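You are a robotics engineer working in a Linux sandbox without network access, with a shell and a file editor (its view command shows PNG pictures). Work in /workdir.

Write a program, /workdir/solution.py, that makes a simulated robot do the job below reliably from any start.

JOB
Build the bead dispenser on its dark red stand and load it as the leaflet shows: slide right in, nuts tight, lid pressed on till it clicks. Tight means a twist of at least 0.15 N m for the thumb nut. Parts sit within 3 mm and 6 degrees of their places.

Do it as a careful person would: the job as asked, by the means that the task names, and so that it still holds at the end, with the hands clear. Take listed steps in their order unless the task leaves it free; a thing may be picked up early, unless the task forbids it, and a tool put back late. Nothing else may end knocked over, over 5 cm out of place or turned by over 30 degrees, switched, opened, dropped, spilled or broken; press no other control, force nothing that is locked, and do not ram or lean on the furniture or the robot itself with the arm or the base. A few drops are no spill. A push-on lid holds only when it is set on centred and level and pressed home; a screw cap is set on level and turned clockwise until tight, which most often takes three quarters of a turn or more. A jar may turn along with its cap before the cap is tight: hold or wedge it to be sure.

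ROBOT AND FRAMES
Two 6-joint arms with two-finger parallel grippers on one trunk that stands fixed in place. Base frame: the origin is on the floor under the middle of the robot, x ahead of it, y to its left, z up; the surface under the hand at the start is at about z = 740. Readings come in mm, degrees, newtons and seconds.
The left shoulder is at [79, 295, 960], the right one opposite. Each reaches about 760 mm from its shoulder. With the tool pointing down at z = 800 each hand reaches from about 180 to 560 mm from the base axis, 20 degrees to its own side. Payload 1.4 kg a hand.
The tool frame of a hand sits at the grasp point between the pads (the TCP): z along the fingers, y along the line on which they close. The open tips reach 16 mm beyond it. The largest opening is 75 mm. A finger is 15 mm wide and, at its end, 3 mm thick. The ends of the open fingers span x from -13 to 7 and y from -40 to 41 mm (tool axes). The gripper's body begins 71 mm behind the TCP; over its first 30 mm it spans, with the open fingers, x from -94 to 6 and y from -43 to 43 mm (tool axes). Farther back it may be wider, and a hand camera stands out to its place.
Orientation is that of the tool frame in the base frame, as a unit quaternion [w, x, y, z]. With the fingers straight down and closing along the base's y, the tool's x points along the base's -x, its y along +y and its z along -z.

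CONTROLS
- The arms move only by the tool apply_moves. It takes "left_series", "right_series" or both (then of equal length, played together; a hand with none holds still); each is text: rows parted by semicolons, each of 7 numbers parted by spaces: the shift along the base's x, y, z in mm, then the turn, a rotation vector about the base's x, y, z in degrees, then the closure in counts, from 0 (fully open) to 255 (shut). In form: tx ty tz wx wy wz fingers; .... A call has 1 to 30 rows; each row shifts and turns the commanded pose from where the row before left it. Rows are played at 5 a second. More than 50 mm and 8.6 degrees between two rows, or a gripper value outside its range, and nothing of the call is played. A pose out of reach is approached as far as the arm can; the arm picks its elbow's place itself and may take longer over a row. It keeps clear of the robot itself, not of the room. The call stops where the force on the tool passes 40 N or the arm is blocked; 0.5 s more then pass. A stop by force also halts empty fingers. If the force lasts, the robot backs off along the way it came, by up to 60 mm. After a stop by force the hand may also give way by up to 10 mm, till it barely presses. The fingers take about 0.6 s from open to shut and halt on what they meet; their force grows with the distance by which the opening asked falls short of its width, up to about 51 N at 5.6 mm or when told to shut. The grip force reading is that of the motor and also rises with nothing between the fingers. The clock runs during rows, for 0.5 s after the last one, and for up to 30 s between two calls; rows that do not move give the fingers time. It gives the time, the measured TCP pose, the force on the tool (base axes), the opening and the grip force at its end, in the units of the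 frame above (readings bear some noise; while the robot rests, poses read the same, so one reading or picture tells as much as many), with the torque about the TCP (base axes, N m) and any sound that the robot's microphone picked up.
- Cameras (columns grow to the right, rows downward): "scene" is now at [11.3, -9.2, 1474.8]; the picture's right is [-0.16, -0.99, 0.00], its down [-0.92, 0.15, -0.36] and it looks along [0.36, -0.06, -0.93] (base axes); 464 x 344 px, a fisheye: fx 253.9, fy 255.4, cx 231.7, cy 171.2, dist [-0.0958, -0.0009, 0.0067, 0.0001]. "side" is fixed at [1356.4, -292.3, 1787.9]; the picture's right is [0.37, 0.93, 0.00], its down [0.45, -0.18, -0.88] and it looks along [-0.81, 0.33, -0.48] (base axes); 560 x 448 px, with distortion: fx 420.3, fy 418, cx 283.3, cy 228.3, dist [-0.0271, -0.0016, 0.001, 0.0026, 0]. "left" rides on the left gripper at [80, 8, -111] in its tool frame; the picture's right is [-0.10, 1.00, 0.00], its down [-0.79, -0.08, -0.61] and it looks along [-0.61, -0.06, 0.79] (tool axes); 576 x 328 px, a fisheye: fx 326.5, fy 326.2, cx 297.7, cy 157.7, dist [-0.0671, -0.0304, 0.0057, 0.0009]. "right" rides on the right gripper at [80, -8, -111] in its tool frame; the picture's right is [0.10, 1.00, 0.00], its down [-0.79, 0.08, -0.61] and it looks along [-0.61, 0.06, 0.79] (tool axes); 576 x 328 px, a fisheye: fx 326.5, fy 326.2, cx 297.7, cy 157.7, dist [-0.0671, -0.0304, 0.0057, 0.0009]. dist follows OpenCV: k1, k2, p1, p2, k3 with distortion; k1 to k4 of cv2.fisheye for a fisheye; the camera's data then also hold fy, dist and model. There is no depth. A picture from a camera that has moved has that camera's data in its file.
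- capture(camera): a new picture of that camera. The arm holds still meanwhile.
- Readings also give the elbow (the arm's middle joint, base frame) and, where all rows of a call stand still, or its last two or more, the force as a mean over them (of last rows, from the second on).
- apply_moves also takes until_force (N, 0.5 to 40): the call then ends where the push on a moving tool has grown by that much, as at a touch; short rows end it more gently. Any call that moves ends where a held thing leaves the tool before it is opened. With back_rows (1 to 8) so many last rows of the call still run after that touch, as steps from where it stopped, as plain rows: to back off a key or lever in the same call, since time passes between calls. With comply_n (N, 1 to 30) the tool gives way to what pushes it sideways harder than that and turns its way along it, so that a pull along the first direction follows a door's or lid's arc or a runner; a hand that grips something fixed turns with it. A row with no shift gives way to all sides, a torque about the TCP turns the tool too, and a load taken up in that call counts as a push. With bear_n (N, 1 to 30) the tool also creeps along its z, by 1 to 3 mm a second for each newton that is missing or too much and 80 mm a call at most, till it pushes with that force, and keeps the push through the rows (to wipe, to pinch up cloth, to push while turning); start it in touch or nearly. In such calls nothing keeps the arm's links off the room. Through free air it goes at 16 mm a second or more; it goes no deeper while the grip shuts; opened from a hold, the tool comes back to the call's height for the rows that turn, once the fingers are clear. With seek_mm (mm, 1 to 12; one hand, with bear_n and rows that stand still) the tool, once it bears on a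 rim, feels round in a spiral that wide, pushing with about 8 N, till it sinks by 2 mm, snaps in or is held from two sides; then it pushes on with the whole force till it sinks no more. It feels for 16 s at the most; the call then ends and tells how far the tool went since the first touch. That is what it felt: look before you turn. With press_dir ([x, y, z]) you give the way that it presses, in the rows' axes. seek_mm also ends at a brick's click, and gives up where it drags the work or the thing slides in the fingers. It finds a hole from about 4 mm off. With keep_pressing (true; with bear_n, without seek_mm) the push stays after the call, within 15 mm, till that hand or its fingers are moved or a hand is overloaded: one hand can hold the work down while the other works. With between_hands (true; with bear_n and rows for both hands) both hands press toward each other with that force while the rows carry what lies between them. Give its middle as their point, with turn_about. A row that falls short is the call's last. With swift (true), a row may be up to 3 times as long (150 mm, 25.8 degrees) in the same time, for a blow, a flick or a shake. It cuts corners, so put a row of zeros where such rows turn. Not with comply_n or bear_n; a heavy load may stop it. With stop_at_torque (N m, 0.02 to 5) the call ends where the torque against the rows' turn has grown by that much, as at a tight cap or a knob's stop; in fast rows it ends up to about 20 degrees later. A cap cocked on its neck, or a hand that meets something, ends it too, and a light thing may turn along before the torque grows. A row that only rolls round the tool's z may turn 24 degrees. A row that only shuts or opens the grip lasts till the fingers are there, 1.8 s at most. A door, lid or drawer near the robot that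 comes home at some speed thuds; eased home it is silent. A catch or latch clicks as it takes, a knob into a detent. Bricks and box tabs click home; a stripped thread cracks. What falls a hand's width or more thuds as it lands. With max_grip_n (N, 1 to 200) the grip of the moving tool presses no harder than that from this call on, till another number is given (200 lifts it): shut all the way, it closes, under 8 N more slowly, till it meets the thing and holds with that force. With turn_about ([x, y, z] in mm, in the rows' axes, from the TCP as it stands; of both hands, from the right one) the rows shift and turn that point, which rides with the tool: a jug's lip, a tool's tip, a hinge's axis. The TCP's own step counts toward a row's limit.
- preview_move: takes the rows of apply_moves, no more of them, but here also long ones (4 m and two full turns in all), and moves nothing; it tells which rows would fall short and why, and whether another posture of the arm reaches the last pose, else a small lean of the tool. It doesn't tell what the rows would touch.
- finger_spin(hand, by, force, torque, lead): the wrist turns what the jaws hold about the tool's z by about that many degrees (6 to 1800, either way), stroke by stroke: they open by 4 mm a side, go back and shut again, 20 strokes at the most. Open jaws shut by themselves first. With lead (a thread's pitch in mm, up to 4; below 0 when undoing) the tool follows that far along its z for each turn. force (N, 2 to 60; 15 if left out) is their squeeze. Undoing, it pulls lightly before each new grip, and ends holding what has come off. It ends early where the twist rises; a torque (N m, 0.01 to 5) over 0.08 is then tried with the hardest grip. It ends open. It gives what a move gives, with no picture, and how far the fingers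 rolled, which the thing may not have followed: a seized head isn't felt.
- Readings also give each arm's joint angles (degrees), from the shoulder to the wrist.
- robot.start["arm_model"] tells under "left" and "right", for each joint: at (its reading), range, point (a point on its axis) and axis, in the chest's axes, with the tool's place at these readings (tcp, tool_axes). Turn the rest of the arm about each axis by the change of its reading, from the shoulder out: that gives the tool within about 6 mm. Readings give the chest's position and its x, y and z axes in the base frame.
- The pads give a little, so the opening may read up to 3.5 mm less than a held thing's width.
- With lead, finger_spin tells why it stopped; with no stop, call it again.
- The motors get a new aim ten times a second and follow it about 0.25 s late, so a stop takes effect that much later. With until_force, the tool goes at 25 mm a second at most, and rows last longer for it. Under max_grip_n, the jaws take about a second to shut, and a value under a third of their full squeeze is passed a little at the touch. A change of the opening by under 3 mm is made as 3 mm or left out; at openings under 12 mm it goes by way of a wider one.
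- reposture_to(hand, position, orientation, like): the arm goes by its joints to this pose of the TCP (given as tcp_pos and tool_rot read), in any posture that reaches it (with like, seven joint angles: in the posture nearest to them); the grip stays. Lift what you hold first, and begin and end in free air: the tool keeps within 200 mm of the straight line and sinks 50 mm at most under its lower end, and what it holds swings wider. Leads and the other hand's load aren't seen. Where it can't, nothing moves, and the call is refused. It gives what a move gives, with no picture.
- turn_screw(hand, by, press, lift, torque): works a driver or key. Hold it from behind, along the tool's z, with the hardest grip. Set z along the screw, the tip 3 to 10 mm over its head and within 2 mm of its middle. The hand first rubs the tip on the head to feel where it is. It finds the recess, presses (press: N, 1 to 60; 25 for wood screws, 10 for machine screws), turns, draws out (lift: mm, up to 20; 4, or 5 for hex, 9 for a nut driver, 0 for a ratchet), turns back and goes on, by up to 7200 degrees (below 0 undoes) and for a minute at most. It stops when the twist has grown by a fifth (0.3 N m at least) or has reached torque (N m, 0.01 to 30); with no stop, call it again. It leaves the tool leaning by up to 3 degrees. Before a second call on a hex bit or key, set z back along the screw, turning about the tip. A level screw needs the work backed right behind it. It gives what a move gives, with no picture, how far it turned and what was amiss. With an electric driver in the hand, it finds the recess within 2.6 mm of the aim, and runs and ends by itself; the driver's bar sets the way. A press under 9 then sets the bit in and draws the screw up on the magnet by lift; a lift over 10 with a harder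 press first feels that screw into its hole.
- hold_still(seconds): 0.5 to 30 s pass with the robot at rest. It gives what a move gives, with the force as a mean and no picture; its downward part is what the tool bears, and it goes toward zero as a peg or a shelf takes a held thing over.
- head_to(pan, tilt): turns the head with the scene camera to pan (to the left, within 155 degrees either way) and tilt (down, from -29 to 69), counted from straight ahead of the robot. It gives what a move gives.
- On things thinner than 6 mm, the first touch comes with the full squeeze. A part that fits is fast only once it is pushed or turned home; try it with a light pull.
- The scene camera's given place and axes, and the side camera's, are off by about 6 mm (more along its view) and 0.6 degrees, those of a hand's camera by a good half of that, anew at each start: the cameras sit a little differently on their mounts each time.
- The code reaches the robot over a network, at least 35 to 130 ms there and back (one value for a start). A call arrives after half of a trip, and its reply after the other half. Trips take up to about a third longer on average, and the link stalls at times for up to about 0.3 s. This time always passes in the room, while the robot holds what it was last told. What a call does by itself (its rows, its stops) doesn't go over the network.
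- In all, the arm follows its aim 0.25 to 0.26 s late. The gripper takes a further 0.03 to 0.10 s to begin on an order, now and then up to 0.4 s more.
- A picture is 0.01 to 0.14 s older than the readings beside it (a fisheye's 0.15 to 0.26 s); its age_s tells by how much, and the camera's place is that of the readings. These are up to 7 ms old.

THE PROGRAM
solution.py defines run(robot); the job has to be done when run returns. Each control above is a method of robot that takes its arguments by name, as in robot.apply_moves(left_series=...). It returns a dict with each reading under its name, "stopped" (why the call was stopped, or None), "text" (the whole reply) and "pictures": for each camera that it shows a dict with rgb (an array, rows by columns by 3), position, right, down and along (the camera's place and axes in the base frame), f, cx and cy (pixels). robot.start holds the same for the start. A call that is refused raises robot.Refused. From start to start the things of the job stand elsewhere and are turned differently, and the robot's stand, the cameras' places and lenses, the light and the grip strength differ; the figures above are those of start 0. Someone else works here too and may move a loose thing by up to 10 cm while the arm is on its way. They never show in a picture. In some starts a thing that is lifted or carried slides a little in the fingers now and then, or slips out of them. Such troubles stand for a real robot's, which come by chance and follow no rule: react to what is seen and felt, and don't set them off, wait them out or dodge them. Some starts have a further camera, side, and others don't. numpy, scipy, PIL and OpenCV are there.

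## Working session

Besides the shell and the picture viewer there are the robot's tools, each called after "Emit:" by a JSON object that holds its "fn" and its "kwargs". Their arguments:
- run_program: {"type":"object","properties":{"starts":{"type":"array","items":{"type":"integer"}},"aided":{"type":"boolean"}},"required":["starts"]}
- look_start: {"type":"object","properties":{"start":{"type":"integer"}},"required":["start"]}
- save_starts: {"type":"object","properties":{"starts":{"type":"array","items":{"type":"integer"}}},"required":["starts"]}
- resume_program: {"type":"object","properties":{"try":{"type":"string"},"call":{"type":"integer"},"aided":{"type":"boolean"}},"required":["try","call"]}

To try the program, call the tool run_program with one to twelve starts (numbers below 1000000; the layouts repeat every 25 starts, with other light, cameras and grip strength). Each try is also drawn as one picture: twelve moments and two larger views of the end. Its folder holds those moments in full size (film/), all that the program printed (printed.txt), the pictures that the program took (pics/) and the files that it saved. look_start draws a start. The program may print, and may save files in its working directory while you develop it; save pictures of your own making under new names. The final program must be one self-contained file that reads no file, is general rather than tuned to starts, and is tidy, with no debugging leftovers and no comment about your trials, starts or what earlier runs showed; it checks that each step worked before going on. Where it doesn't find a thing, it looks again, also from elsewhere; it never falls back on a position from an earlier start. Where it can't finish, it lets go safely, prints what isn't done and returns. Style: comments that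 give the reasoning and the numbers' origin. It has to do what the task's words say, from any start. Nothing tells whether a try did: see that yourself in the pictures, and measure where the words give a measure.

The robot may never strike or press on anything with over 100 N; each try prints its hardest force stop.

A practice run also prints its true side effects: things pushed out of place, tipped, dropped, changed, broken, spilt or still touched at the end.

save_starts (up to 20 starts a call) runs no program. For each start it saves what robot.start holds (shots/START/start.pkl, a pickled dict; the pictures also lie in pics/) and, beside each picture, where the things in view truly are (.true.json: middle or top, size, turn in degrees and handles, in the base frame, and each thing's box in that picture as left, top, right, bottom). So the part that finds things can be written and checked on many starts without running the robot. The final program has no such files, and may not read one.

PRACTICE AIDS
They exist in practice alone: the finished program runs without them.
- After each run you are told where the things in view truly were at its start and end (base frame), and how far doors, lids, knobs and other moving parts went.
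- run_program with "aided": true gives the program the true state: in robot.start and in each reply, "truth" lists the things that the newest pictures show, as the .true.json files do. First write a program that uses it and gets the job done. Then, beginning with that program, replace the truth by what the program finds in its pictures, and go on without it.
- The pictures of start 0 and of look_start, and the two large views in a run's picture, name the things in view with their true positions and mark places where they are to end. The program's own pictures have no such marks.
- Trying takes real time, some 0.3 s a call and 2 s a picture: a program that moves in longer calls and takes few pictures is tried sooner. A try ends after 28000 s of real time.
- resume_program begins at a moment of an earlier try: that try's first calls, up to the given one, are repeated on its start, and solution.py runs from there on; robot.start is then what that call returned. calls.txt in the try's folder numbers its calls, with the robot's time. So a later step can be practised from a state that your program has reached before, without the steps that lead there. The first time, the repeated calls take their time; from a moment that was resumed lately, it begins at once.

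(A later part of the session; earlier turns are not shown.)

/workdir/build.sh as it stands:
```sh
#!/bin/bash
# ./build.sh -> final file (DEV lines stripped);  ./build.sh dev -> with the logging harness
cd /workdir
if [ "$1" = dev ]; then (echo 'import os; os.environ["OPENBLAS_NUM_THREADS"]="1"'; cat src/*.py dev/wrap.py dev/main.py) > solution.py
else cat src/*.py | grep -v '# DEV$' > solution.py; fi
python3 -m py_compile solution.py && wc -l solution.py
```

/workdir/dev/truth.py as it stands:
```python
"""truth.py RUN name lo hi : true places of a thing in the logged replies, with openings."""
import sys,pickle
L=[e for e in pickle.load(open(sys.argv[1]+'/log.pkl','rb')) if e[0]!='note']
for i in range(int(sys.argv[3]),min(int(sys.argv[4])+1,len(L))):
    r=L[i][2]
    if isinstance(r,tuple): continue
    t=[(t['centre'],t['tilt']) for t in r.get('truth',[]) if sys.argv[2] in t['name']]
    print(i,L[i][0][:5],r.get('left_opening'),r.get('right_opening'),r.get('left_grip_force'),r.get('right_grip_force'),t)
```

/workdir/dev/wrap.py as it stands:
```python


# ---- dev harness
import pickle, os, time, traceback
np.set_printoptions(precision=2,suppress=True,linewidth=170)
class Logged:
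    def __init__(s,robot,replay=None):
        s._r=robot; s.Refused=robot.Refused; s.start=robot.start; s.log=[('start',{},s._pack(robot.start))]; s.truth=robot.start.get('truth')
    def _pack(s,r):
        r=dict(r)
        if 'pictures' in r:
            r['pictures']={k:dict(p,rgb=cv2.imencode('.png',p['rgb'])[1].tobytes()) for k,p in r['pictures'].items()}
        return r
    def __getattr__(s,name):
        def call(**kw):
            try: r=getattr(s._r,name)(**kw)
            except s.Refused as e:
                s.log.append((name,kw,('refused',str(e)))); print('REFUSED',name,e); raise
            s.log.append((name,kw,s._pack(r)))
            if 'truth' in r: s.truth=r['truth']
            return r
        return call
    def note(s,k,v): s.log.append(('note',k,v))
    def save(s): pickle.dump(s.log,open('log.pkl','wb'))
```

```bash
cd /workdir; for s in 1 4 13 19; do echo == $s; grep -E 'STEP|DROP|RECOV|skip|Looking|TAKE|closed|Trace|Error|LAG' runs/025_start$s/out.txt | cut -c1-190; done
```

```text
== 1
STEP tube #46
TAKE tube left 4.9 20 5 [317.22 112.08 741.  ] #46
  closed 38.4 [ 0.01 -1.62 -0.04] #57
DROP tube [520. 189. 858.] [([484.0, 101.0, 764.0], 75)] #64
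TAKE tube right 9.9 -35 210 [460.57 125.76 753.99] #68
  closed 38.2 [ 1.18  0.69 -0.1 ] #78
TAKE tube left 4.9 20 5 [ 307.44 -162.41  741.86] #92
  closed 38.6 [ 0.67 -0.52 -1.56] #101
RECOVERED [([309.0, -153.0, 820.0], 0)] #105
STEP nut #116
TAKE nut left 5.0 25 5 [459.98 331.61 739.34] #116
  closed 20.7 [-0.55  0.16 -0.42] #124
TAKE nut left 0 45 0 [424.84  76.07 738.99] #137
  closed 19.7 [-0.21 -0.01 -0.16] #145
DROP nut [424.  61. 753.] [([426.0, 80.0, 750.0], 90)] #156
TAKE nut left 9.8 25 70 [647.51 274.93 739.69] #168
  closed 19.7 [ 1.1  -0.45 -0.38] #176
RECOVERED [([426.0, 80.0, 750.0], 90), ([654.0, 281.0, 788.0], 1)] #180
STEP tube #191
TAKE tube left 4.9 20 5 [313.01 -85.75 741.73] #191
  closed 38.6 [ 0.08 -1.12 -0.05] #201
DROP tube [338. -72. 825.] [([306.0, -35.0, 757.0], 85)] #209
TAKE tube left 10.4 -45 180 [309.38 -83.4  755.99] #213
  closed 38.2 [-0.48 -0.8   1.21] #220
Looking again for tube: it slipped out of the fingers [([285.0, -43.0, 757.0], 85)] #223
TAKE tube left 10.8 -45 195 [295.55 -89.43 755.72] #227
  closed 38.1 [-1.04 -0.57  0.1 ] #235
TAKE tube left 4.9 20 5 [ 306.79 -161.95  739.12] #248
  closed 38.8 [ 0.3  -0.02  0.92] #260
RECOVERED [([306.0, -152.0, 817.0], 1)] #264
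STEP nut #275
TAKE nut left 5.0 25 5 [427.85  61.12 745.45] #275
  closed 19.9 [-0.17 -0.44 -0.2 ] #286
TAKE nut left 0 45 0 [431.45  70.73 742.78] #299
  closed 20.4 [-0.98 -0.02 -0.89] #310
DROP nut [425.  57. 764.] [([428.0, 72.0, 747.0], 0), ([427.0, 75.0, 764.0], 90)] #321
TAKE nut left 33.5 95 0 [421.86  62.78 749.3 ] #325
Looking again for nut: it isn't where it was [([428.0, 72.0, 747.0], 0), ([427.0, 75.0, 764.0], 90)] #333
TAKE nut left 18.5 65 355 [416.41  64.01 747.61] #337
Looking again for nut: the hand can't get down to it [([428.0, 72.0, 747.0], 0), ([427.0, 75.0, 764.0], 90)] #349
TAKE nut left 5.0 25 5 [425.89  63.66 739.32] #353
  closed 20.6 [-0.91 -0.08 -0.22] #362
RECOVERED [([426.0, 72.0, 784.0], 0), ([429.0, 33.0, 747.0], 180)] #366
STEP tube #377
TAKE tube left 4.9 20 5 [312.29 -84.85 741.21] #377
  closed 38.4 [ 0.53 -0.66  0.29] #386
DROP tube [506. 101. 848.] [([460.0, 39.0, 781.0], 0)] #393
TAKE tube left 4.9 20 5 [458.55  30.69 739.96] #397
  closed 38.8 [ 0.83 -1.45  0.69] #408
RECOVERED [([460.0, 37.0, 820.0], 0)] #412
== 4
STEP tube #36
TAKE tube right 1.0 0 210 [ 480.32 -457.6   739.96] #36
  closed 38.6 [ 0.34 -1.11 -0.95] #44
DROP tube [ 532. -291.  869.] [([459.0, -484.0, 757.0], 85)] #51
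TAKE tube right 11.8 -40 180 [ 512.62 -473.48  752.  ] #59
  closed 37.8 [ 1.31 -0.45  1.04] #69
TAKE tube right 1.0 0 90 [439.84  -3.05 740.24] #83
  closed 38.4 [ 1.07  1.03 -0.54] #91
RECOVERED [([430.0, -3.0, 817.0], 0)] #95
STEP nut #107
TAKE nut right 2.2 0 265 [ 592.45 -148.77  738.12] #107
  closed 21.0 [ 0.28  0.45 -2.18] #115
TAKE nut right 0 45 90 [434.08  -4.52 740.07] #128
  closed 21.0 [0.6  1.12 0.81] #138
DROP nut [445. -10. 756.] [([432.0, -1.0, 750.0], 90), ([643.0, -218.0, 747.0], 0)] #149
TAKE nut right 7.9 35 100 [ 656.66 -219.99  739.59] #157
  closed 21.0 [ 0.48 -0.47 -0.53] #166
RECOVERED [([642.0, -219.0, 782.0], 1)] #170
STEP tube #181
TAKE tube right 1.0 0 235 [ 347.88 -125.68  740.23] #181
  closed 37.8 [ 0.55  0.21 -0.05] #189
DROP tube [ 413. -147.  836.] [([325.0, -82.0, 757.0], 85)] #196
TAKE tube left 9.9 -35 180 [ 345.67 -123.32  755.02] #204
  closed 38.6 [-0.5  -0.42  0.04] #212
TAKE tube right 1.0 0 250 [ 306.32 -136.85  741.25] #226
  closed 38.6 [ 0.15 -0.06 -0.09] #234
RECOVERED [([293.0, -134.0, 819.0], 0)] #238
STEP nut #249
TAKE nut right 0.0 0 200 [404.79 -15.94 740.47] #249
  closed 19.9 [-1.02  0.68  0.64] #259
TAKE nut right 0 45 0 [458.25  -4.22 744.92] #277
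skip nut nut: the hand can't get down to it [([442.0, 1.0, 750.0], 90), ([369.0, -55.0, 747.0], 180)] #286
STEP tube #290
TAKE tube right 1.0 0 250 [ 305.3  -137.28  741.22] #290
  closed 38.6 [ 0.9  -0.28 -0.48] #299
DROP tube [ 463. -187.  854.] [([421.0, -101.0, 757.0], 85)] #306
TAKE tube left 19.1 65 325 [ 398.11 -121.87  753.51] #314
Looking again for tube: the hand can't get down to it [([421.0, -107.0, 757.0], 85)] #328
TAKE tube right 30.1 85 0 [ 394.29 -125.99  754.33] #338
  closed 37.5 [-0.7  -0.37 -0.29] #346
TAKE tube left 9.9 -35 180 [ 268.44 -173.15  754.23] #359
  closed 37.8 [-0.55 -1.82  1.  ] #369
TAKE tube right 1.2 0 285 [460.72   9.78 740.44] #384
  closed 37.8 [ 0.09 -0.35 -0.23] #395
RECOVERED [([445.0, 9.0, 821.0], 1)] #399
== 13
STEP tube #40
TAKE tube left 2.0 0 175 [390.24 178.15 741.26] #40
  closed 38.6 [-0.58  0.11 -0.12] #49
DROP tube [380. 184. 906.] [([-375.0, 238.0, 17.0], 85)] #56
skip tube can't find: tube [([-375.0, 238.0, 17.0], 85)] #117
STEP nut #117
TAKE nut left 1.0 0 205 [488.08 392.73 740.2 ] #117
  closed 19.7 [ 0.13 -1.23 -1.29] #127
TAKE nut left 0 45 0 [311.53 149.13 740.44] #142
  closed 20.9 [ 0.24 -0.08 -0.09] #152
DROP nut [307. 137. 753.] [([297.0, 127.0, 750.0], 90), ([611.0, 292.0, 747.0], 0)] #164
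TAKE nut left 13.6 -45 180 [304.94 139.5  751.06] #174
  closed 20.0 [ 0.08 -0.12 -0.5 ] #183
TAKE nut left 1.0 0 165 [314.91 145.55 740.41] #198
  closed 20.6 [-0.85  0.09 -0.65] #209
RECOVERED [([304.0, 128.0, 786.0], 0), ([611.0, 292.0, 747.0], 0)] #213
STEP tube #225
Traceback (most recent call last):
IndexError: list index out of range
== 19
STEP tube #38
TAKE tube right 13.6 35 110 [ 639.52 -104.73  739.52] #38
  closed 38.2 [ 0.47  0.2  -0.58] #48
TAKE tube left 5.3 25 285 [328.28   1.99 740.  ] #56
  closed 38.9 [ 0.07 -0.53 -0.34] #66
DROP tube [425.  22. 844.] [([250.0, 122.0, 757.0], 85)] #73
TAKE tube left 10.1 -35 190 [241.21  84.53 755.08] #92
  closed 38.5 [ 1.05 -0.24 -0.72] #102
TAKE tube left 5.2 25 5 [298.84 229.68 737.61] #115
  closed 37.8 [ 0.18 -0.3   0.  ] #125
RECOVERED [([297.0, 227.0, 821.0], 1)] #129
STEP nut #140
TAKE nut left 6.0 30 50 [588.75 257.19 739.24] #140
  closed 20.9 [0.93 0.14 0.38] #147
TAKE nut left 0 45 5 [330.28 295.74 742.19] #160
  closed 19.8 [ 0.06 -0.58 -0.58] #169
skip nut nut: it slipped out of the fingers [([393.0, 174.0, 747.0], 0), ([305.0, 440.0, 750.0], 90)] #174
STEP tube #178
TAKE tube left 5.2 25 5 [300.05 113.86 741.41] #178
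  closed 38.5 [ 0.05  0.32 -0.38] #185
DROP tube [373.  97. 811.] [([304.0, 106.0, 781.0], 0)] #192
TAKE tube left 5.2 25 5 [308.36 111.09 738.6 ] #196
  closed 38.5 [ 0.43  0.15 -0.81] #206
RECOVERED [([303.0, 106.0, 819.0], 1)] #210
STEP nut #221
TAKE nut left 6.0 30 5 [390.25 180.42 739.35] #221
  closed 20.9 [-0.96  0.23 -0.84] #231
TAKE nut left 0 45 20 [314.17 -68.42 738.14] #245
  closed 20.5 [ 0.46 -0.27  0.2 ] #259
LAG [0. 0. 0. 0. 0. 0.] out of reach #262
LAG [0. 0. 0. 0. 0. 0.] out of reach #263
LAG [0. 0. 0. 0. 0. 0.] out of reach #264
DROP nut [220.   3. 962.] [([319.0, -103.0, 750.0], 90), ([305.0, 440.0, 750.0], 90)] #272
TAKE nut right 15.0 65 0 [ 316.59 -101.99  750.5 ] #306
  closed 19.8 [-0.82  0.54  0.6 ] #314
TAKE nut left 9.0 45 35 [ 450.14 -219.57  739.34] #327
  closed 21.2 [-0.25  0.17 -1.78] #342
RECOVERED [([440.0, -223.0, 782.0], 0)] #346
STEP tube #357
TAKE tube left 5.2 25 5 [301.15 116.23 742.3 ] #357
  closed 38.9 [ 0.69  0.09 -0.95] #367
DROP tube [513. 115. 852.] [([429.0, 143.0, 757.0], 85)] #374
TAKE tube left 10.4 -45 180 [435.41 107.24 753.79] #378
  closed 38.9 [ 0.82  0.25 -0.57] #386
TAKE tube left 5.2 25 5 [325.08  -4.57 741.65] #399
  closed 38.9 [ 0.04 -0.33  0.39] #406
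RECOVERED [([322.0, -7.0, 818.0], 2)] #410
```

```bash
cd /workdir; ./build.sh dev
```

```text
2187 solution.py
```

Emit:
{"fn": "run_program", "kwargs": {"starts": [38,44,50,57,55,64], "aided": true}}

```text
start 38: the program ran to its end; ended at 1206 s after 906 calls; force stops 0; side effects: none; picture: runs/026_start38/film.png
truly, at the start (base frame, mm): dispenser slide middle [402.0, 358.0, 759.0], turned -77.0 degrees; dispenser cover middle [569.0, 504.0, 750.0], turned 29.0 degrees; dispenser tube middle [383.0, 159.0, 781.0], turned -72.0 degrees; catch cup middle [503.0, -97.0, 749.0], turned -84.0 degrees; gumball bead middle [447.0, 97.0, 750.0], turned 162.0 degrees; gumball bead middle [368.0, -18.0, 750.0], turned 58.0 degrees; gumball bead middle [425.0, -55.0, 764.0], turned -90.0 degrees; thumb nut middle [482.0, 371.0, 747.0], turned -51.0 degrees; thumb nut middle [611.0, 292.0, 747.0], turned -74.0 degrees; dispenser lid middle [608.0, 71.0, 746.0], turned -100.0 degrees; capsule cup middle [485.0, -298.0, 754.0], turned -90.0 degrees; puffy flower charm middle [544.0, -385.0, 746.0], turned -60.0 degrees; puffy heart charm middle [555.0, -450.0, 746.0], turned -85.0 degrees; capsule cup middle [565.0, -300.0, 754.0], turned -90.0 degrees; capsule cup middle [530.0, -225.0, 754.0], turned -90.0 degrees; puffy butterfly charm middle [551.0, -510.0, 746.0], turned -78.0 degrees
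truly, at the end (base frame, mm): dispenser slide middle [505.0, 162.0, 819.0], turned -90.0 degrees; dispenser cover middle [504.0, 180.0, 832.0], turned -90.0 degrees; dispenser tube middle [504.0, 181.0, 868.0], turned -70.0 degrees; catch cup middle [426.0, 146.0, 756.0], turned -78.0 degrees; gumball bead middle [505.0, 180.0, 849.0], turned 113.0 degrees; gumball bead middle [504.0, 182.0, 829.0], turned 31.0 degrees; thumb nut middle [533.0, 135.0, 834.0], turned 38.0 degrees; thumb nut middle [477.0, 225.0, 834.0], turned 43.0 degrees; dispenser lid middle [504.0, 181.0, 910.0], turned -49.0 degrees

start 44: the program ran to its end; ended at 1082 s after 688 calls; force stops 0; side effects: none; picture: runs/026_start44/film.png
truly, at the start (base frame, mm): dispenser slide middle [440.0, 292.0, 759.0], turned 90.0 degrees; dispenser cover middle [582.0, 359.0, 750.0], turned -156.0 degrees; dispenser tube middle [636.0, -110.0, 781.0], turned 0.0 degrees; catch cup middle [656.0, -37.0, 749.0], turned -134.0 degrees; gumball bead middle [506.0, 43.0, 750.0], turned -57.0 degrees; gumball bead middle [421.0, -26.0, 750.0], turned -123.0 degrees; gumball bead middle [399.0, -121.0, 750.0], turned -173.0 degrees; thumb nut middle [393.0, 174.0, 747.0], turned -90.0 degrees; thumb nut middle [587.0, 250.0, 747.0], turned 103.0 degrees; dispenser lid middle [550.0, -45.0, 746.0], turned -157.0 degrees; capsule cup middle [535.0, -348.0, 754.0], turned -90.0 degrees; puffy flower charm middle [594.0, -435.0, 746.0], turned -60.0 degrees; bead rest middle [475.0, -55.0, 747.0], turned -90.0 degrees; capsule cup middle [580.0, -275.0, 754.0], turned -90.0 degrees; puffy heart charm middle [605.0, -500.0, 746.0], turned -85.0 degrees; capsule cup middle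 [615.0, -350.0, 754.0], turned -90.0 degrees
truly, at the end (base frame, mm): dispenser slide middle [555.0, 112.0, 819.0], turned -90.0 degrees; dispenser cover middle [555.0, 129.0, 832.0], turned 91.0 degrees; dispenser tube middle [556.0, 129.0, 868.0], turned 70.0 degrees; catch cup middle [480.0, 96.0, 753.0], turned -135.0 degrees; gumball bead middle [556.0, 128.0, 850.0], turned 34.0 degrees; gumball bead middle [555.0, 128.0, 810.0], turned -178.0 degrees; gumball bead middle [556.0, 130.0, 830.0], turned -138.0 degrees; thumb nut middle [583.0, 85.0, 834.0], turned -71.0 degrees; thumb nut middle [527.0, 175.0, 834.0], turned 113.0 degrees; dispenser lid middle [556.0, 129.0, 910.0], turned -147.0 degrees

start 50: the program ran to its end; ended at 1150 s after 711 calls; force stops 0; side effects: none; picture: runs/026_start50/film.png
truly, at the start (base frame, mm): dispenser slide middle [441.0, 407.0, 759.0], turned 124.0 degrees; dispenser cover middle [325.0, 229.0, 750.0], turned 39.0 degrees; dispenser tube middle [521.0, -235.0, 781.0], turned -3.0 degrees; catch cup middle [602.0, 75.0, 749.0], turned -167.0 degrees; gumball bead middle [285.0, 23.0, 762.0], turned -120.0 degrees; gumball bead middle [341.0, -69.0, 750.0], turned 127.0 degrees; gumball bead middle [283.0, -83.0, 762.0], turned 18.0 degrees; thumb nut middle [478.0, 250.0, 747.0], turned -168.0 degrees; thumb nut middle [426.0, 178.0, 747.0], turned -3.0 degrees; dispenser lid middle [453.0, -178.0, 746.0], turned -28.0 degrees; bead rest middle [302.0, -35.0, 747.0], turned -93.0 degrees; capsule cup middle [530.0, -325.0, 754.0], turned -90.0 degrees; capsule cup middle [485.0, -398.0, 754.0], turned -90.0 degrees
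truly, at the end (base frame, mm): dispenser slide middle [505.0, 63.0, 819.0], turned -90.0 degrees; dispenser cover middle [505.0, 79.0, 832.0], turned 91.0 degrees; dispenser tube middle [506.0, 79.0, 868.0], turned -118.0 degrees; catch cup middle [430.0, 46.0, 753.0], turned -110.0 degrees; gumball bead middle [507.0, 80.0, 849.0], turned 125.0 degrees; thumb nut middle [533.0, 35.0, 834.0], turned -145.0 degrees; thumb nut middle [477.0, 125.0, 834.0], turned -35.0 degrees; dispenser lid middle [506.0, 79.0, 910.0], turned -24.0 degrees; capsule cup middle [485.0, -398.0, 754.0], turned -90.0 degrees; puffy flower charm middle [545.0, -484.0, 746.0], turned -60.0 degrees; puffy heart charm middle [555.0, -550.0, 746.0], turned -85.0 degrees; puffy butterfly charm middle [551.0, -610.0, 746.0], turned -78.0 degrees

start 57: the program ran to its end; ended at 1234 s after 794 calls; force stops 0; side effects: none; picture: runs/026_start57/film.png
truly, at the start (base frame, mm): dispenser slide middle [521.0, 411.0, 759.0], turned 100.0 degrees; dispenser cover middle [659.0, 350.0, 750.0], turned 105.0 degrees; dispenser tube middle [561.0, -235.0, 781.0], turned 10.0 degrees; catch cup middle [632.0, 2.0, 749.0], turned -97.0 degrees; gumball bead middle [487.0, 57.0, 750.0], turned 97.0 degrees; gumball bead middle [450.0, -8.0, 750.0], turned 1.0 degrees; gumball bead middle [451.0, -76.0, 750.0], turned -139.0 degrees; thumb nut middle [397.0, 242.0, 747.0], turned 141.0 degrees; thumb nut middle [479.0, 241.0, 747.0], turned -159.0 degrees; dispenser lid middle [591.0, -140.0, 746.0], turned 2.0 degrees; capsule cup middle [585.0, -348.0, 754.0], turned -90.0 degrees; bead rest middle [525.0, -55.0, 747.0], turned -90.0 degrees; puffy flower charm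 middle [644.0, -435.0, 746.0], turned -60.0 degrees; capsule cup middle [630.0, -275.0, 754.0], turned -90.0 degrees
truly, at the end (base frame, mm): dispenser slide middle [605.0, 112.0, 819.0], turned -90.0 degrees; dispenser cover middle [605.0, 129.0, 832.0], turned 91.0 degrees; dispenser tube middle [606.0, 129.0, 868.0], turned 161.0 degrees; catch cup middle [529.0, 96.0, 753.0], turned -131.0 degrees; gumball bead middle [605.0, 130.0, 830.0], turned -133.0 degrees; gumball bead middle [607.0, 128.0, 850.0], turned -90.0 degrees; thumb nut middle [633.0, 85.0, 834.0], turned 172.0 degrees; thumb nut middle [577.0, 175.0, 834.0], turned -137.0 degrees; dispenser lid middle [606.0, 129.0, 910.0], turned 81.0 degrees

start 55: the program ran to its end; ended at 1063 s after 685 calls; force stops 0; side effects: none; picture: runs/026_start55/film.png
truly, at the start (base frame, mm): dispenser slide middle [372.0, 205.0, 759.0], turned 133.0 degrees; dispenser cover middle [564.0, 185.0, 750.0], turned -129.0 degrees; dispenser tube middle [599.0, 32.0, 781.0], turned -90.0 degrees; catch cup middle [338.0, -22.0, 749.0], turned 53.0 degrees; gumball bead middle [442.0, 9.0, 754.0], turned -131.0 degrees; gumball bead middle [364.0, -208.0, 750.0], turned 92.0 degrees; gumball bead middle [396.0, -301.0, 750.0], turned 30.0 degrees; thumb nut middle [460.0, 131.0, 747.0], turned -64.0 degrees; thumb nut middle [608.0, 83.0, 747.0], turned -155.0 degrees; dispenser lid middle [536.0, -218.0, 746.0], turned 169.0 degrees; bead rest middle [438.0, -249.0, 747.0], turned -91.0 degrees; capsule cup middle [530.0, -425.0, 754.0], turned -90.0 degrees
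truly, at the end (base frame, mm): dispenser slide middle [505.0, -38.0, 819.0], turned -90.0 degrees; dispenser cover middle [505.0, -21.0, 832.0], turned -90.0 degrees; dispenser tube middle [505.0, -21.0, 868.0], turned -100.0 degrees; catch cup middle [430.0, -54.0, 753.0], turned 137.0 degrees; gumball bead middle [507.0, -21.0, 849.0], turned 114.0 degrees; gumball bead middle [507.0, -20.0, 810.0], turned -148.0 degrees; gumball bead middle [504.0, -22.0, 830.0], turned 159.0 degrees; thumb nut middle [533.0, -65.0, 834.0], turned -113.0 degrees; thumb nut middle [477.0, 25.0, 834.0], turned 174.0 degrees; dispenser lid middle [505.0, -21.0, 910.0], turned 114.0 degrees; capsule cup middle [485.0, -498.0, 754.0], turned -90.0 degrees; capsule cup middle [530.0, -425.0, 754.0], turned -90.0 degrees; puffy flower charm middle [544.0, -585.0, 746.0], turned -60.0 degrees

start 64: the program ran to its end; ended at 1269 s after 745 calls; force stops 0; side effects: none; picture: runs/026_start64/film.png
truly, at the start (base frame, mm): dispenser slide middle [291.0, 345.0, 759.0], turned 80.0 degrees; dispenser cover middle [556.0, 239.0, 750.0], turned -178.0 degrees; dispenser tube middle [327.0, -252.0, 781.0], turned -106.0 degrees; catch cup middle [606.0, 29.0, 749.0], turned -134.0 degrees; gumball bead middle [517.0, -105.0, 764.0], turned -85.0 degrees; gumball bead middle [522.0, -155.0, 764.0], turned -85.0 degrees; gumball bead middle [547.0, -298.0, 750.0], turned 108.0 degrees; thumb nut middle [332.0, 221.0, 747.0], turned -155.0 degrees; thumb nut middle [329.0, 133.0, 747.0], turned -176.0 degrees; dispenser lid middle [602.0, -109.0, 746.0], turned 93.0 degrees; capsule cup middle [485.0, -398.0, 754.0], turned -90.0 degrees; puffy flower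 charm middle [544.0, -485.0, 746.0], turned -60.0 degrees; capsule cup middle [530.0, -326.0, 754.0], turned -90.0 degrees; puffy heart charm middle [555.0, -550.0, 746.0], turned -85.0 degrees; capsule cup middle [565.0, -400.0, 754.0], turned -90.0 degrees; puffy butterfly charm middle [551.0, -610.0, 746.0], turned -78.0 degrees
truly, at the end (base frame, mm): dispenser slide middle [505.0, 62.0, 819.0], turned -90.0 degrees; dispenser cover middle [505.0, 79.0, 832.0], turned 91.0 degrees; dispenser tube middle [506.0, 79.0, 868.0], turned 33.0 degrees; catch cup middle [430.0, 46.0, 753.0], turned -34.0 degrees; gumball bead middle [505.0, 79.0, 849.0], turned 117.0 degrees; gumball bead middle [507.0, 79.0, 830.0], turned -167.0 degrees; gumball bead middle [504.0, 78.0, 810.0], turned 79.0 degrees; thumb nut middle [533.0, 35.0, 834.0], turned -132.0 degrees; thumb nut middle [477.0, 125.0, 834.0], turned 157.0 degrees; dispenser lid middle [506.0, 79.0, 910.0], turned 68.0 degrees; capsule cup middle [485.0, -398.0, 754.0], turned -90.0 degrees; puffy flower charm middle [544.0, -485.0, 746.0], turned -60.0 degrees
```

```bash
cd /workdir; python3 dev/brief.py runs/026_*
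```

```text
== runs/026_start38
slide: l0.2/0 peck1 c0.97 | cover: l5.0/20 peck1 c0.82 | nut 1: l3.8/0 peck3 c0.78 T(l20) 6.0t,3h | nut 2: l8.5/-10 peck6 c0.76 T(l0) 6.1t,3h | catch cup: l14.8/35 wide wide wide wide wide peck1 wide peck1 wide peck1 wide peck1 wide peck1 wide peck1 wide wide peck1 wide peck1 wide wide wide peck1 wide peck1 wide peck1 wide peck1 wide peck1 wide peck1 wide wide peck1 wide peck1 wide wide wide wide peck1 c0.0 c0.59 c0.61 c0.82 | tube: l1.8/0 peck1 c0.74 | bead 1: l2.9/0 c0.76 | bead 2: l5.5/0 c0.8 | bead 3: l6.2/0 c0.78 | count of the beads: pile0.72 | lid: l9.0/35 F7.1 peck1 c0.83 <Done: the dispenser is built and loaded.>
== runs/026_start44
slide: l7.3/-10 LAG wide peck1 c0.89 | cover: l4.8/20 peck1 c0.81 | nut 1: l8.6/30 peck1 c0.75 T(l40) 6.2t,3h | nut 2: l6.1/15 peck1 c0.8 T(l10) 6.1t,3h | catch cup: r10.7/45 peck2 c0.78 | tube: ASIDE r13.2/30 <tube: it isn't where it was> r18.3/50 peck2 c0.62 | bead 1: l3.9/0 c0.63 | bead 2: l5.9/20 c0.65 | bead 3: l9.9/-20 c0.63 | count of the beads: pile0.54 | lid: l8.3/30 F1.0 peck1 F9.8 c0.81 <Done: the dispenser is built and loaded.>
== runs/026_start50
slide: l5.7/-5 peck1 c0.97 | cover: l0.9/0 peck1 c0.71 | nut 1: l8.0/25 peck1 c0.77 T(l40) 6.2t,3h | nut 2: l2.8/0 peck1 c0.84 T(l5) 6.1t,3h | catch cup: l13.3/45 peck1 c0.79 | tube: ASIDE r4.8/0 wide l4.7/20 peck1 c0.6 | bead 1: l5.5/0 c0.61 | bead 2: l5.5/0 c0.55 | bead 3: l8.2/10 c0.61 | count of the beads: pile0.77 | lid: r10.0/40 F3.1 peck1 F3.9 peck1 F6.7 c0.78 <Done: the dispenser is built and loaded.>
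== runs/026_start55
slide: ASIDE l0.3/0 r0.3/0 peck3 c0.98 | cover: l6.1/30 peck1 c0.7 | nut 1: r9.0/30 peck1 c0.72 T(r30) 6.2t,3h | nut 2: l11.5/45 peck3 c0.93 T(l25) 6.1t,3h | catch cup: l6.0/30 peck1 c0.71 | tube: l10.5/35 peck1 c0.6 | bead 1: r4.2/0 c0.71 | bead 2: r4.2/0 c0.7 | bead 3: r9.0/-25 c0.69 | count of the beads: pile0.79 | lid: r7.6/30 F6.1 peck1 F16.2 c0.86 <Done: the dispenser is built and loaded.>
== runs/026_start57
slide: ASIDE l8.5/0 l8.5/40 peck2 c0.95 | cover: l7.1/35 peck1 c0.63 | nut 1: l11.0/40 peck1 c0.7 T(l50) 6.1t,3h | nut 2: l8.1/25 peck2 c0.89 T(l35) 3.6t,0h T(l35)  2.8t,3h c0.71 | catch cup: r9.9/45 peck1 c0.7 | tube: ASIDE r9.7/0 l9.5/35 wide peck1 c0.38 | bead 1: l4.9/0 c0.54 | bead 2: l4.9/0 c0.56 | bead 3: l7.4/25 c0.56 | count of the beads: pile0.37 | lid: ASIDE r14.6/20 l9.6/40 F1.9 peck1 F15.1 c0.77 <Done: the dispenser is built and loaded.>
== runs/026_start64
slide: l5.4/25 <slide: it isn't where it was> l5.4/25 peck3 c1.0 | cover: l3.8/15 peck1 c0.73 | nut 1: l8.2/25 peck1 c0.74 T(l40) 6.1t,3h | nut 2: l2.8/0 peck1 c0.84 T(l5) 6.3t,3h | catch cup: r15.5/50 <cup: it isn't where it was> LAG l13.6/50 <cup: it rode up in the fingers, and needs a new grip> l6.0/30 peck1 c0.74 | tube: ASIDE r4.9/0 l4.9/20 wide peck1 c0.58 | bead 1: r7.5/15 c0.4 | bead 2: r7.8/0 c0.48 | bead 3: r8.4/0 c0.5 | count of the beads: pile0.98 | lid: r11.0/45 F3.9 peck1 F9.3 c0.86 <Done: the dispenser is built and loaded.>
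```

```bash
cd /workdir; awk '/STEP catch/,/STEP tube/' runs/026_start38/out.txt | grep -v ' low ' | cut -c1-170 | (head -50; echo ...; tail -22); cat dev/replay.py | head -60
```

```text
STEP catch cup 816.4 #491
TAKE cup left 14.8 35 60 [515.95 -98.82 740.32] #491
  refit 0.9 0.9 84 [ 0.16 -1.18  2.65 -0.07 -0.08  0.  ] #493
  refit 0.84 0.84 84 [-0.57 -0.88  0.01 -0.05 -0.    0.  ] #495
  refit 0.84 0.84 84 [-1.07 -1.3   0.21 -0.01  0.01  0.  ] #500
  closed 42.6 [-0.   -1.28  0.05] #502
   held 0.65 67 [-0.25 -0.07 -0.39  0.02  0.12  0.  ] anchor 0.0 0 #504
  sight 118 [-15.42 -57.98   0.     0.     0.     0.  ] #504
   held 0.63 67 [ 0.23  0.19  0.07  0.13 -0.41 -0.  ] anchor 0.74 192 #506
   held 0.42 27 [ 0.79 -1.47  2.56 -1.24 -0.3   0.  ] anchor 0.72 258 #508
   WIDE 0.0 0.28 [-3.45 -2.47 -7.75 -0.34  0.23  0.  ] #514
   held 0.28 9 [-3.45 -2.47 -7.75 -0.34  0.23  0.  ] anchor 0.85 107 #514
  line [-0.06 -1.02 -0.61  0.15 -0.12  0.03] TRUE [-0.3  1.4  3.7] tilt 1 #514
   WIDE 0.0 0.91 [ 1.22  1.22 -2.69 -2.13 -0.21 -0.  ] #520
   held 0.91 8 [ 1.22  1.22 -2.69 -2.13 -0.21 -0.  ] anchor 0.81 121 #520
  line [ 0.2  -0.03  1.05  0.19 -0.36 -0.16] TRUE [-0.2  0.6  3.4] tilt 1 #520
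   WIDE 0.0 0.88 [ 0.55  1.21 -2.74 -1.39 -0.28 -0.  ] #527
   held 0.88 8 [ 0.55  1.21 -2.74 -1.39 -0.28 -0.  ] anchor 0.95 51 #527
  line [ 1.74 -0.33  1.17  0.12 -0.24  0.01] TRUE [0.  1.  3.5] tilt 1 #527
   WIDE 0.0 0.82 [ 1.78  0.98 -2.96 -2.98 -0.28 -0.  ] #533
   held 0.82 11 [ 1.78  0.98 -2.96 -2.98 -0.28 -0.  ] anchor 0.95 51 #533
  line [ 0.16  0.56  0.1   0.23 -0.11  0.12] TRUE [0.2 0.4 3.4] tilt 1 #533
   WIDE 0.0 0.4 [ 1.61  4.3  -2.82 -1.73 -0.22 -0.  ] #541
   held 0.4 8 [ 1.61  4.3  -2.82 -1.73 -0.22 -0.  ] anchor 0.95 50 #541
  PECK [0. 0.] False at [ 2.19 -1.5   0.99] [-5.9, 2.2, 23.4] TRUE [0.2 1.4 3.3] tilt 2 #541
   WIDE 0.0 0.84 [-0.1   1.86 -2.52  1.27  0.22  0.  ] #546
   held 0.84 8 [-0.1   1.86 -2.52  1.27  0.22  0.  ] anchor 0.96 49 #546
  PECK [0. 0.] True at [ 4.2  -0.67  1.8 ] [-3.3, 0.8, 9.4] TRUE [1.4 3.3 2.1] tilt 12 #546
   held 0.72 11 [-0.16  1.61 -1.49  0.05  0.06 -0.  ] anchor 0.96 49 #553
  line [-2.03  1.13 -1.26  0.14  0.28  0.1 ] TRUE [1.1 3.8 2. ] tilt 13 #553
   held 0.76 11 [-0.11  1.73 -1.53 -0.18  0.01 -0.  ] anchor 0.98 51 #555
  line [-0.56  0.55  0.15  0.06  0.1   0.11] TRUE [0.7 3.2 2.4] tilt 13 #555
   WIDE 0.0 0.91 [-3.44 -6.41 -5.28 -0.99 -0.11 -0.  ] #563
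   held 0.91 11 [-3.44 -6.41 -5.28 -0.99 -0.11 -0.  ] anchor 0.94 52 #563
  PECK [-1.51  0.5 ] False at [ 4.92 -0.83  2.4 ] [-2.1, 1.1, 17.6] TRUE [1.6 2.9 2.7] tilt 11 #563
   WIDE 0.0 0.78 [-0.11  1.84 -3.51 -0.13  0.1   0.  ] #569
   held 0.78 9 [-0.11  1.84 -3.51 -0.13  0.1   0.  ] anchor 0.97 49 #569
  PECK [-1.51  0.5 ] True at [ 0.41 -0.17  1.37] [-5.6, 2.9, 12.4] TRUE [0.9 3.7 2.7] tilt 12 #569
   held 0.61 11 [-0.01  1.8  -1.33 -0.06  0.   -0.  ] anchor 0.97 51 #574
  line [-0.6   0.69 -1.08  0.15  0.07  0.09] TRUE [1.2 3.4 2.2] tilt 13 #574
   WIDE 0.0 0.73 [-5.04 -7.03 -6.32  0.32 -0.06 -0.  ] #581
   held 0.73 14 [-5.04 -7.03 -6.32  0.32 -0.06 -0.  ] anchor 0.93 50 #581
  PECK [ 1.73 -0.12] False at [ 5.94 -1.95  1.76] [-6.3, 2.7, 22.2] TRUE [1.6 3.1 2.1] tilt 11 #581
   WIDE 0.0 0.84 [-0.04  1.9  -2.42  1.21  0.25 -0.  ] #586
   held 0.84 8 [-0.04  1.9  -2.42  1.21  0.25 -0.  ] anchor 0.94 49 #586
  PECK [ 1.73 -0.12] True at [ 5.21 -1.19  1.58] [-3.8, 1.5, 11.6] TRUE [0.9 3.4 1.9] tilt 11 #586
   held 0.67 12 [-0.05  1.64 -1.24  0.13  0.12 -0.  ] anchor 0.95 49 #589
  line [-0.66  1.27 -2.34  0.04 -0.13 -0.17] TRUE [0.9 3.6 2. ] tilt 12 #589
   WIDE 0.0 0.96 [ 0.12  1.78 -2.34  0.49  0.72 -0.  ] #595
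   held 0.96 8 [ 0.12  1.78 -2.34  0.49  0.72 -0.  ] anchor 0.97 51 #595
...
d 0.41 16 [ 0.38  1.8  -6.9   2.09 -1.03 -0.  ] anchor 0.65 153 #730
  line [ 0.41  1.78 -5.75  1.85 -1.   -0.1 ] TRUE [ -8.2   4.2 -26.5] tilt 18 #730
   WIDE 0.24 0.74 [-0.37  1.26 -8.67 -2.07  0.35  0.  ] #735
   held 0.74 9 [-0.37  1.26 -8.67 -2.07  0.35  0.  ] anchor 0.83 63 #735
  PECK [-0.3   1.45] False at [-0.67  1.18 -7.56] [1.0, -0.2, 2.1] TRUE [ -7.5   2.7 -27.3] tilt 19 #735
  left cup 0.0 0 [0. 0. 0. 0. 0. 0.] TRUE [-1.3  3.3 -2.7] tilt 8 #739
  left cup 0.59 54 [ 2.67  0.5   0.95  0.46  1.21 -0.  ] TRUE [-1.7  6.2 -1.7] tilt 8 #741
  left cup 0.61 73 [-1.33 -2.93  0.52 -0.25  1.19  0.  ] TRUE [ 1.6  2.2 -2.2] tilt 8 #743
  left cup 0.82 23 [ 0.51 -0.74  0.2   0.18 -0.02 -0.  ] TRUE [-0.5  3.8 -2.5] tilt 8 #745
STEP tube 1039.0 #745
import os; os.environ["OPENBLAS_NUM_THREADS"]="1"
"""replay.py RUN [--src FILE] : re-runs a logged try offline; collects views with their fits in VIEWS."""
import sys,pickle,types,io,contextlib,os,numpy as np,cv2
np.set_printoptions(precision=2,suppress=True,linewidth=170)
def unpack(r):
    r=dict(r)
    if 'pictures' in r: r['pictures']={k:dict(p,rgb=cv2.imdecode(np.frombuffer(p['rgb'],np.uint8),1)) for k,p in r['pictures'].items()}
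    return r
class End(BaseException): pass
class Fake:
    class Refused(Exception): pass
    def __init__(s,log): s.L=[e for e in log if e[0]!='note']; s.start=unpack(s.L[0][2]); s.i=0
    def __getattr__(s,name):
        def call(**kw):
            s.i+=1
            if s.i>=len(s.L): raise End('log ends')
            n,k,r=s.L[s.i]
            if n!=name: raise End(f'diverged at call {s.i}: {name} vs {n}')
            if isinstance(r,tuple): raise s.Refused(r[1])
            return unpack(r)
        return call
def replay(run,src=None,quiet=True,upto=None):
    m=types.ModuleType('sol'); exec(compile(open(src or run+'/solution.py').read(),'sol','exec'),m.__dict__)
    fake=Fake(pickle.load(open(run+'/log.pkl','rb')))
    if upto: fake.L=fake.L[:upto+1]
    m.time=types.SimpleNamespace(sleep=lambda t:0,time=__import__('time').time,process_time=__import__('time').process_time)
    rec={}; init=m.View.__init__; fit=m.View.fit; cur=[None]
    def init2(s,picture,*a,**k): init(s,picture,*a,**k); s.call=fake.i; rec[fake.i]=dict(picture=picture,fits=[],T=s.T,hand=s.hand,opening=s.opening)
    def fit2(s,shape,T0,doubt,others=(),*a,**k):
        f=fit(s,shape,T0,doubt,others,*a,**k); rec[s.call]['fits'].append((shape,T0,f,list(others),s.T,s.hand)); return f
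    m.View.__init__=init2; m.View.fit=fit2; cwd=os.getcwd(); os.chdir('/tmp')
    try:
        with contextlib.redirect_stdout(io.StringIO() if quiet else sys.stdout): m.run(fake)
    except End as e: print(e)
    os.chdir(cwd); m.View.__init__=init; m.View.fit=fit
    return m,rec,fake
def overlay(m,r,call,s=1.5,minscore=0.0):
    v=m.View(r['picture'],r['T'],r['hand'],r['opening']); im=cv2.resize(r['picture']['rgb'][...,::-1],None,fx=s,fy=s,interpolation=cv2.INTER_CUBIC).copy()
    last={}
    for e in r['fits']:
        k=(id(e[0]),tuple(np.round(e[2].T[:2,3]/25))) if e[0].ball or len(e[0].solids)<4 else id(e[0])
        if k not in last or e[2].score*e[2].count**.5>=.95*last[k][2].score*last[k][2].count**.5: last[k]=e
    txt=str(call)
    for n,(shape,T0,f,others,T,hand) in enumerate(last.values()):
        if f.score<minscore: continue
        v.T,v.hand=T,hand; E,_=v.visible_edges(shape,f.T,getattr(v,'blockers',getattr(v,'surroundings',0))(others)); col=[(0,255,0),(255,255,0),(0,0,255),(255,0,255),(0,160,255)][n%5]
        if len(E):
            for u in v.in_picture(E,f.T)[0]: cv2.circle(im,tuple(np.round((u+.5)*s-.5).astype(int)),1,col,-1)
        txt+=f' | {f.score:.2f}/{f.count}'
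    if r['hand'] is not None: im=cv2.rotate(im,cv2.ROTATE_180).copy()
    cv2.putText(im,txt,(3,14),0,.45,(0,0,0),3);cv2.putText(im,txt,(3,14),0,.45,(0,255,255),1); return im
def grid(ims,cols,out='/workdir/tmp/m.png'):
    h=max(i.shape[0] for i in ims);w=max(i.shape[1] for i in ims);rows=(len(ims)+cols-1)//cols
    M=np.zeros((rows*h,cols*w,3),np.uint8)
    for k,i in enumerate(ims): r,c=divmod(k,cols);M[r*h:r*h+i.shape[0],c*w:c*w+i.shape[1]]=i
    cv2.imwrite(out,M)
if __name__=='__main__':
    # replay.py run scale cols idx,idx,... (indices into the list of pictures; a:b ranges)
    T=sys.argv[4].split(","); m,rec,f=replay(sys.argv[1],upto=max(int(t[1:]) for t in T)+1 if all(t[0]=="c" for t in T) else None); calls=sorted(rec); pick=[]
    for t in sys.argv[4].split(','):
```

```bash
cd /workdir; python3 dev/replay.py runs/026_start38 1.2 3 c504,c506,c508,c514,c527,c546,c741,c743,c745; python3 dev/truth.py runs/026_start38 'catch cup' 500 548 | head -40
```

```text
log ends
500 captu None None None None [([503.0, -97.0, 749.0], 0)]
501 apply 57.9 0.0 0.1 41.7 [([503.0, -97.0, 749.0], 0)]
502 apply 42.6 0.0 21.5 42.3 [([503.0, -99.0, 750.0], 0)]
503 apply 42.6 0.0 20.7 42.0 [([502.0, -100.0, 783.0], 0)]
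504 captu None None None None [([502.0, -100.0, 783.0], 0)]
505 apply 42.6 0.0 21.1 41.8 [([411.0, 91.0, 789.0], 0)]
506 captu None None None None [([411.0, 91.0, 789.0], 0)]
507 apply 42.6 0.0 20.9 41.2 [([429.0, 147.0, 793.0], 0)]
508 captu None None None None [([429.0, 147.0, 793.0], 0)]
509 apply 42.6 0.0 20.8 41.6 [([427.0, 147.0, 780.0], 1)]
510 apply 42.6 0.0 20.7 41.5 [([428.0, 147.0, 779.0], 1)]
511 apply 42.6 0.0 21.2 41.8 [([428.0, 146.0, 779.0], 1)]
512 apply 42.6 0.0 21.1 42.2 [([428.0, 146.0, 779.0], 1)]
513 apply 42.6 0.0 21.0 41.6 [([427.0, 146.0, 779.0], 1)]
514 captu None None None None [([427.0, 146.0, 779.0], 1)]
515 apply 42.6 0.0 20.7 41.6 [([427.0, 146.0, 779.0], 1)]
516 apply 42.6 0.0 21.0 42.0 [([427.0, 146.0, 780.0], 1)]
517 apply 42.6 0.0 21.1 41.7 [([428.0, 147.0, 781.0], 1)]
518 apply 42.6 0.0 20.8 41.6 [([428.0, 147.0, 781.0], 1)]
519 apply 42.6 0.0 21.3 41.7 [([428.0, 147.0, 781.0], 1)]
520 captu None None None None [([428.0, 147.0, 781.0], 1)]
521 apply 42.6 0.0 21.2 41.9 [([427.0, 148.0, 764.0], 1)]
522 apply 42.6 0.0 20.7 41.9 [([429.0, 147.0, 763.0], 1)]
523 apply 42.6 0.0 21.1 42.1 [([428.0, 148.0, 761.0], 1)]
524 apply 42.6 0.0 21.1 41.4 [([428.0, 148.0, 760.0], 1)]
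525 apply 42.6 0.0 21.3 41.6 [([428.0, 148.0, 760.0], 1)]
526 apply 42.6 0.0 21.0 42.2 [([430.0, 147.0, 761.0], 1)]
527 captu None None None None [([430.0, 147.0, 761.0], 1)]
528 apply 42.6 0.0 20.7 41.1 [([430.0, 147.0, 761.0], 1)]
529 apply 42.6 0.0 21.0 41.6 [([430.0, 147.0, 761.0], 1)]
530 apply 42.6 0.0 21.0 41.5 [([430.0, 147.0, 761.0], 1)]
531 apply 42.6 0.0 21.0 42.2 [([430.0, 148.0, 761.0], 1)]
532 apply 42.6 0.0 20.4 41.5 [([429.0, 148.0, 760.0], 1)]
533 captu None None None None [([429.0, 148.0, 760.0], 1)]
534 apply 42.6 0.0 21.2 41.5 [([428.0, 148.0, 759.0], 1)]
535 apply 42.6 0.0 20.8 41.6 [([429.0, 148.0, 757.0], 1)]
536 apply 42.9 0.0 21.2 41.7 [([430.0, 146.0, 756.0], 1)]
537 apply 42.6 0.0 21.0 42.0 [([430.0, 146.0, 756.0], 1)]
538 apply 42.9 0.0 21.2 41.2 [([430.0, 146.0, 756.0], 1)]
539 apply 42.9 0.0 21.2 42.0 [([430.0, 146.0, 756.0], 1)]
```

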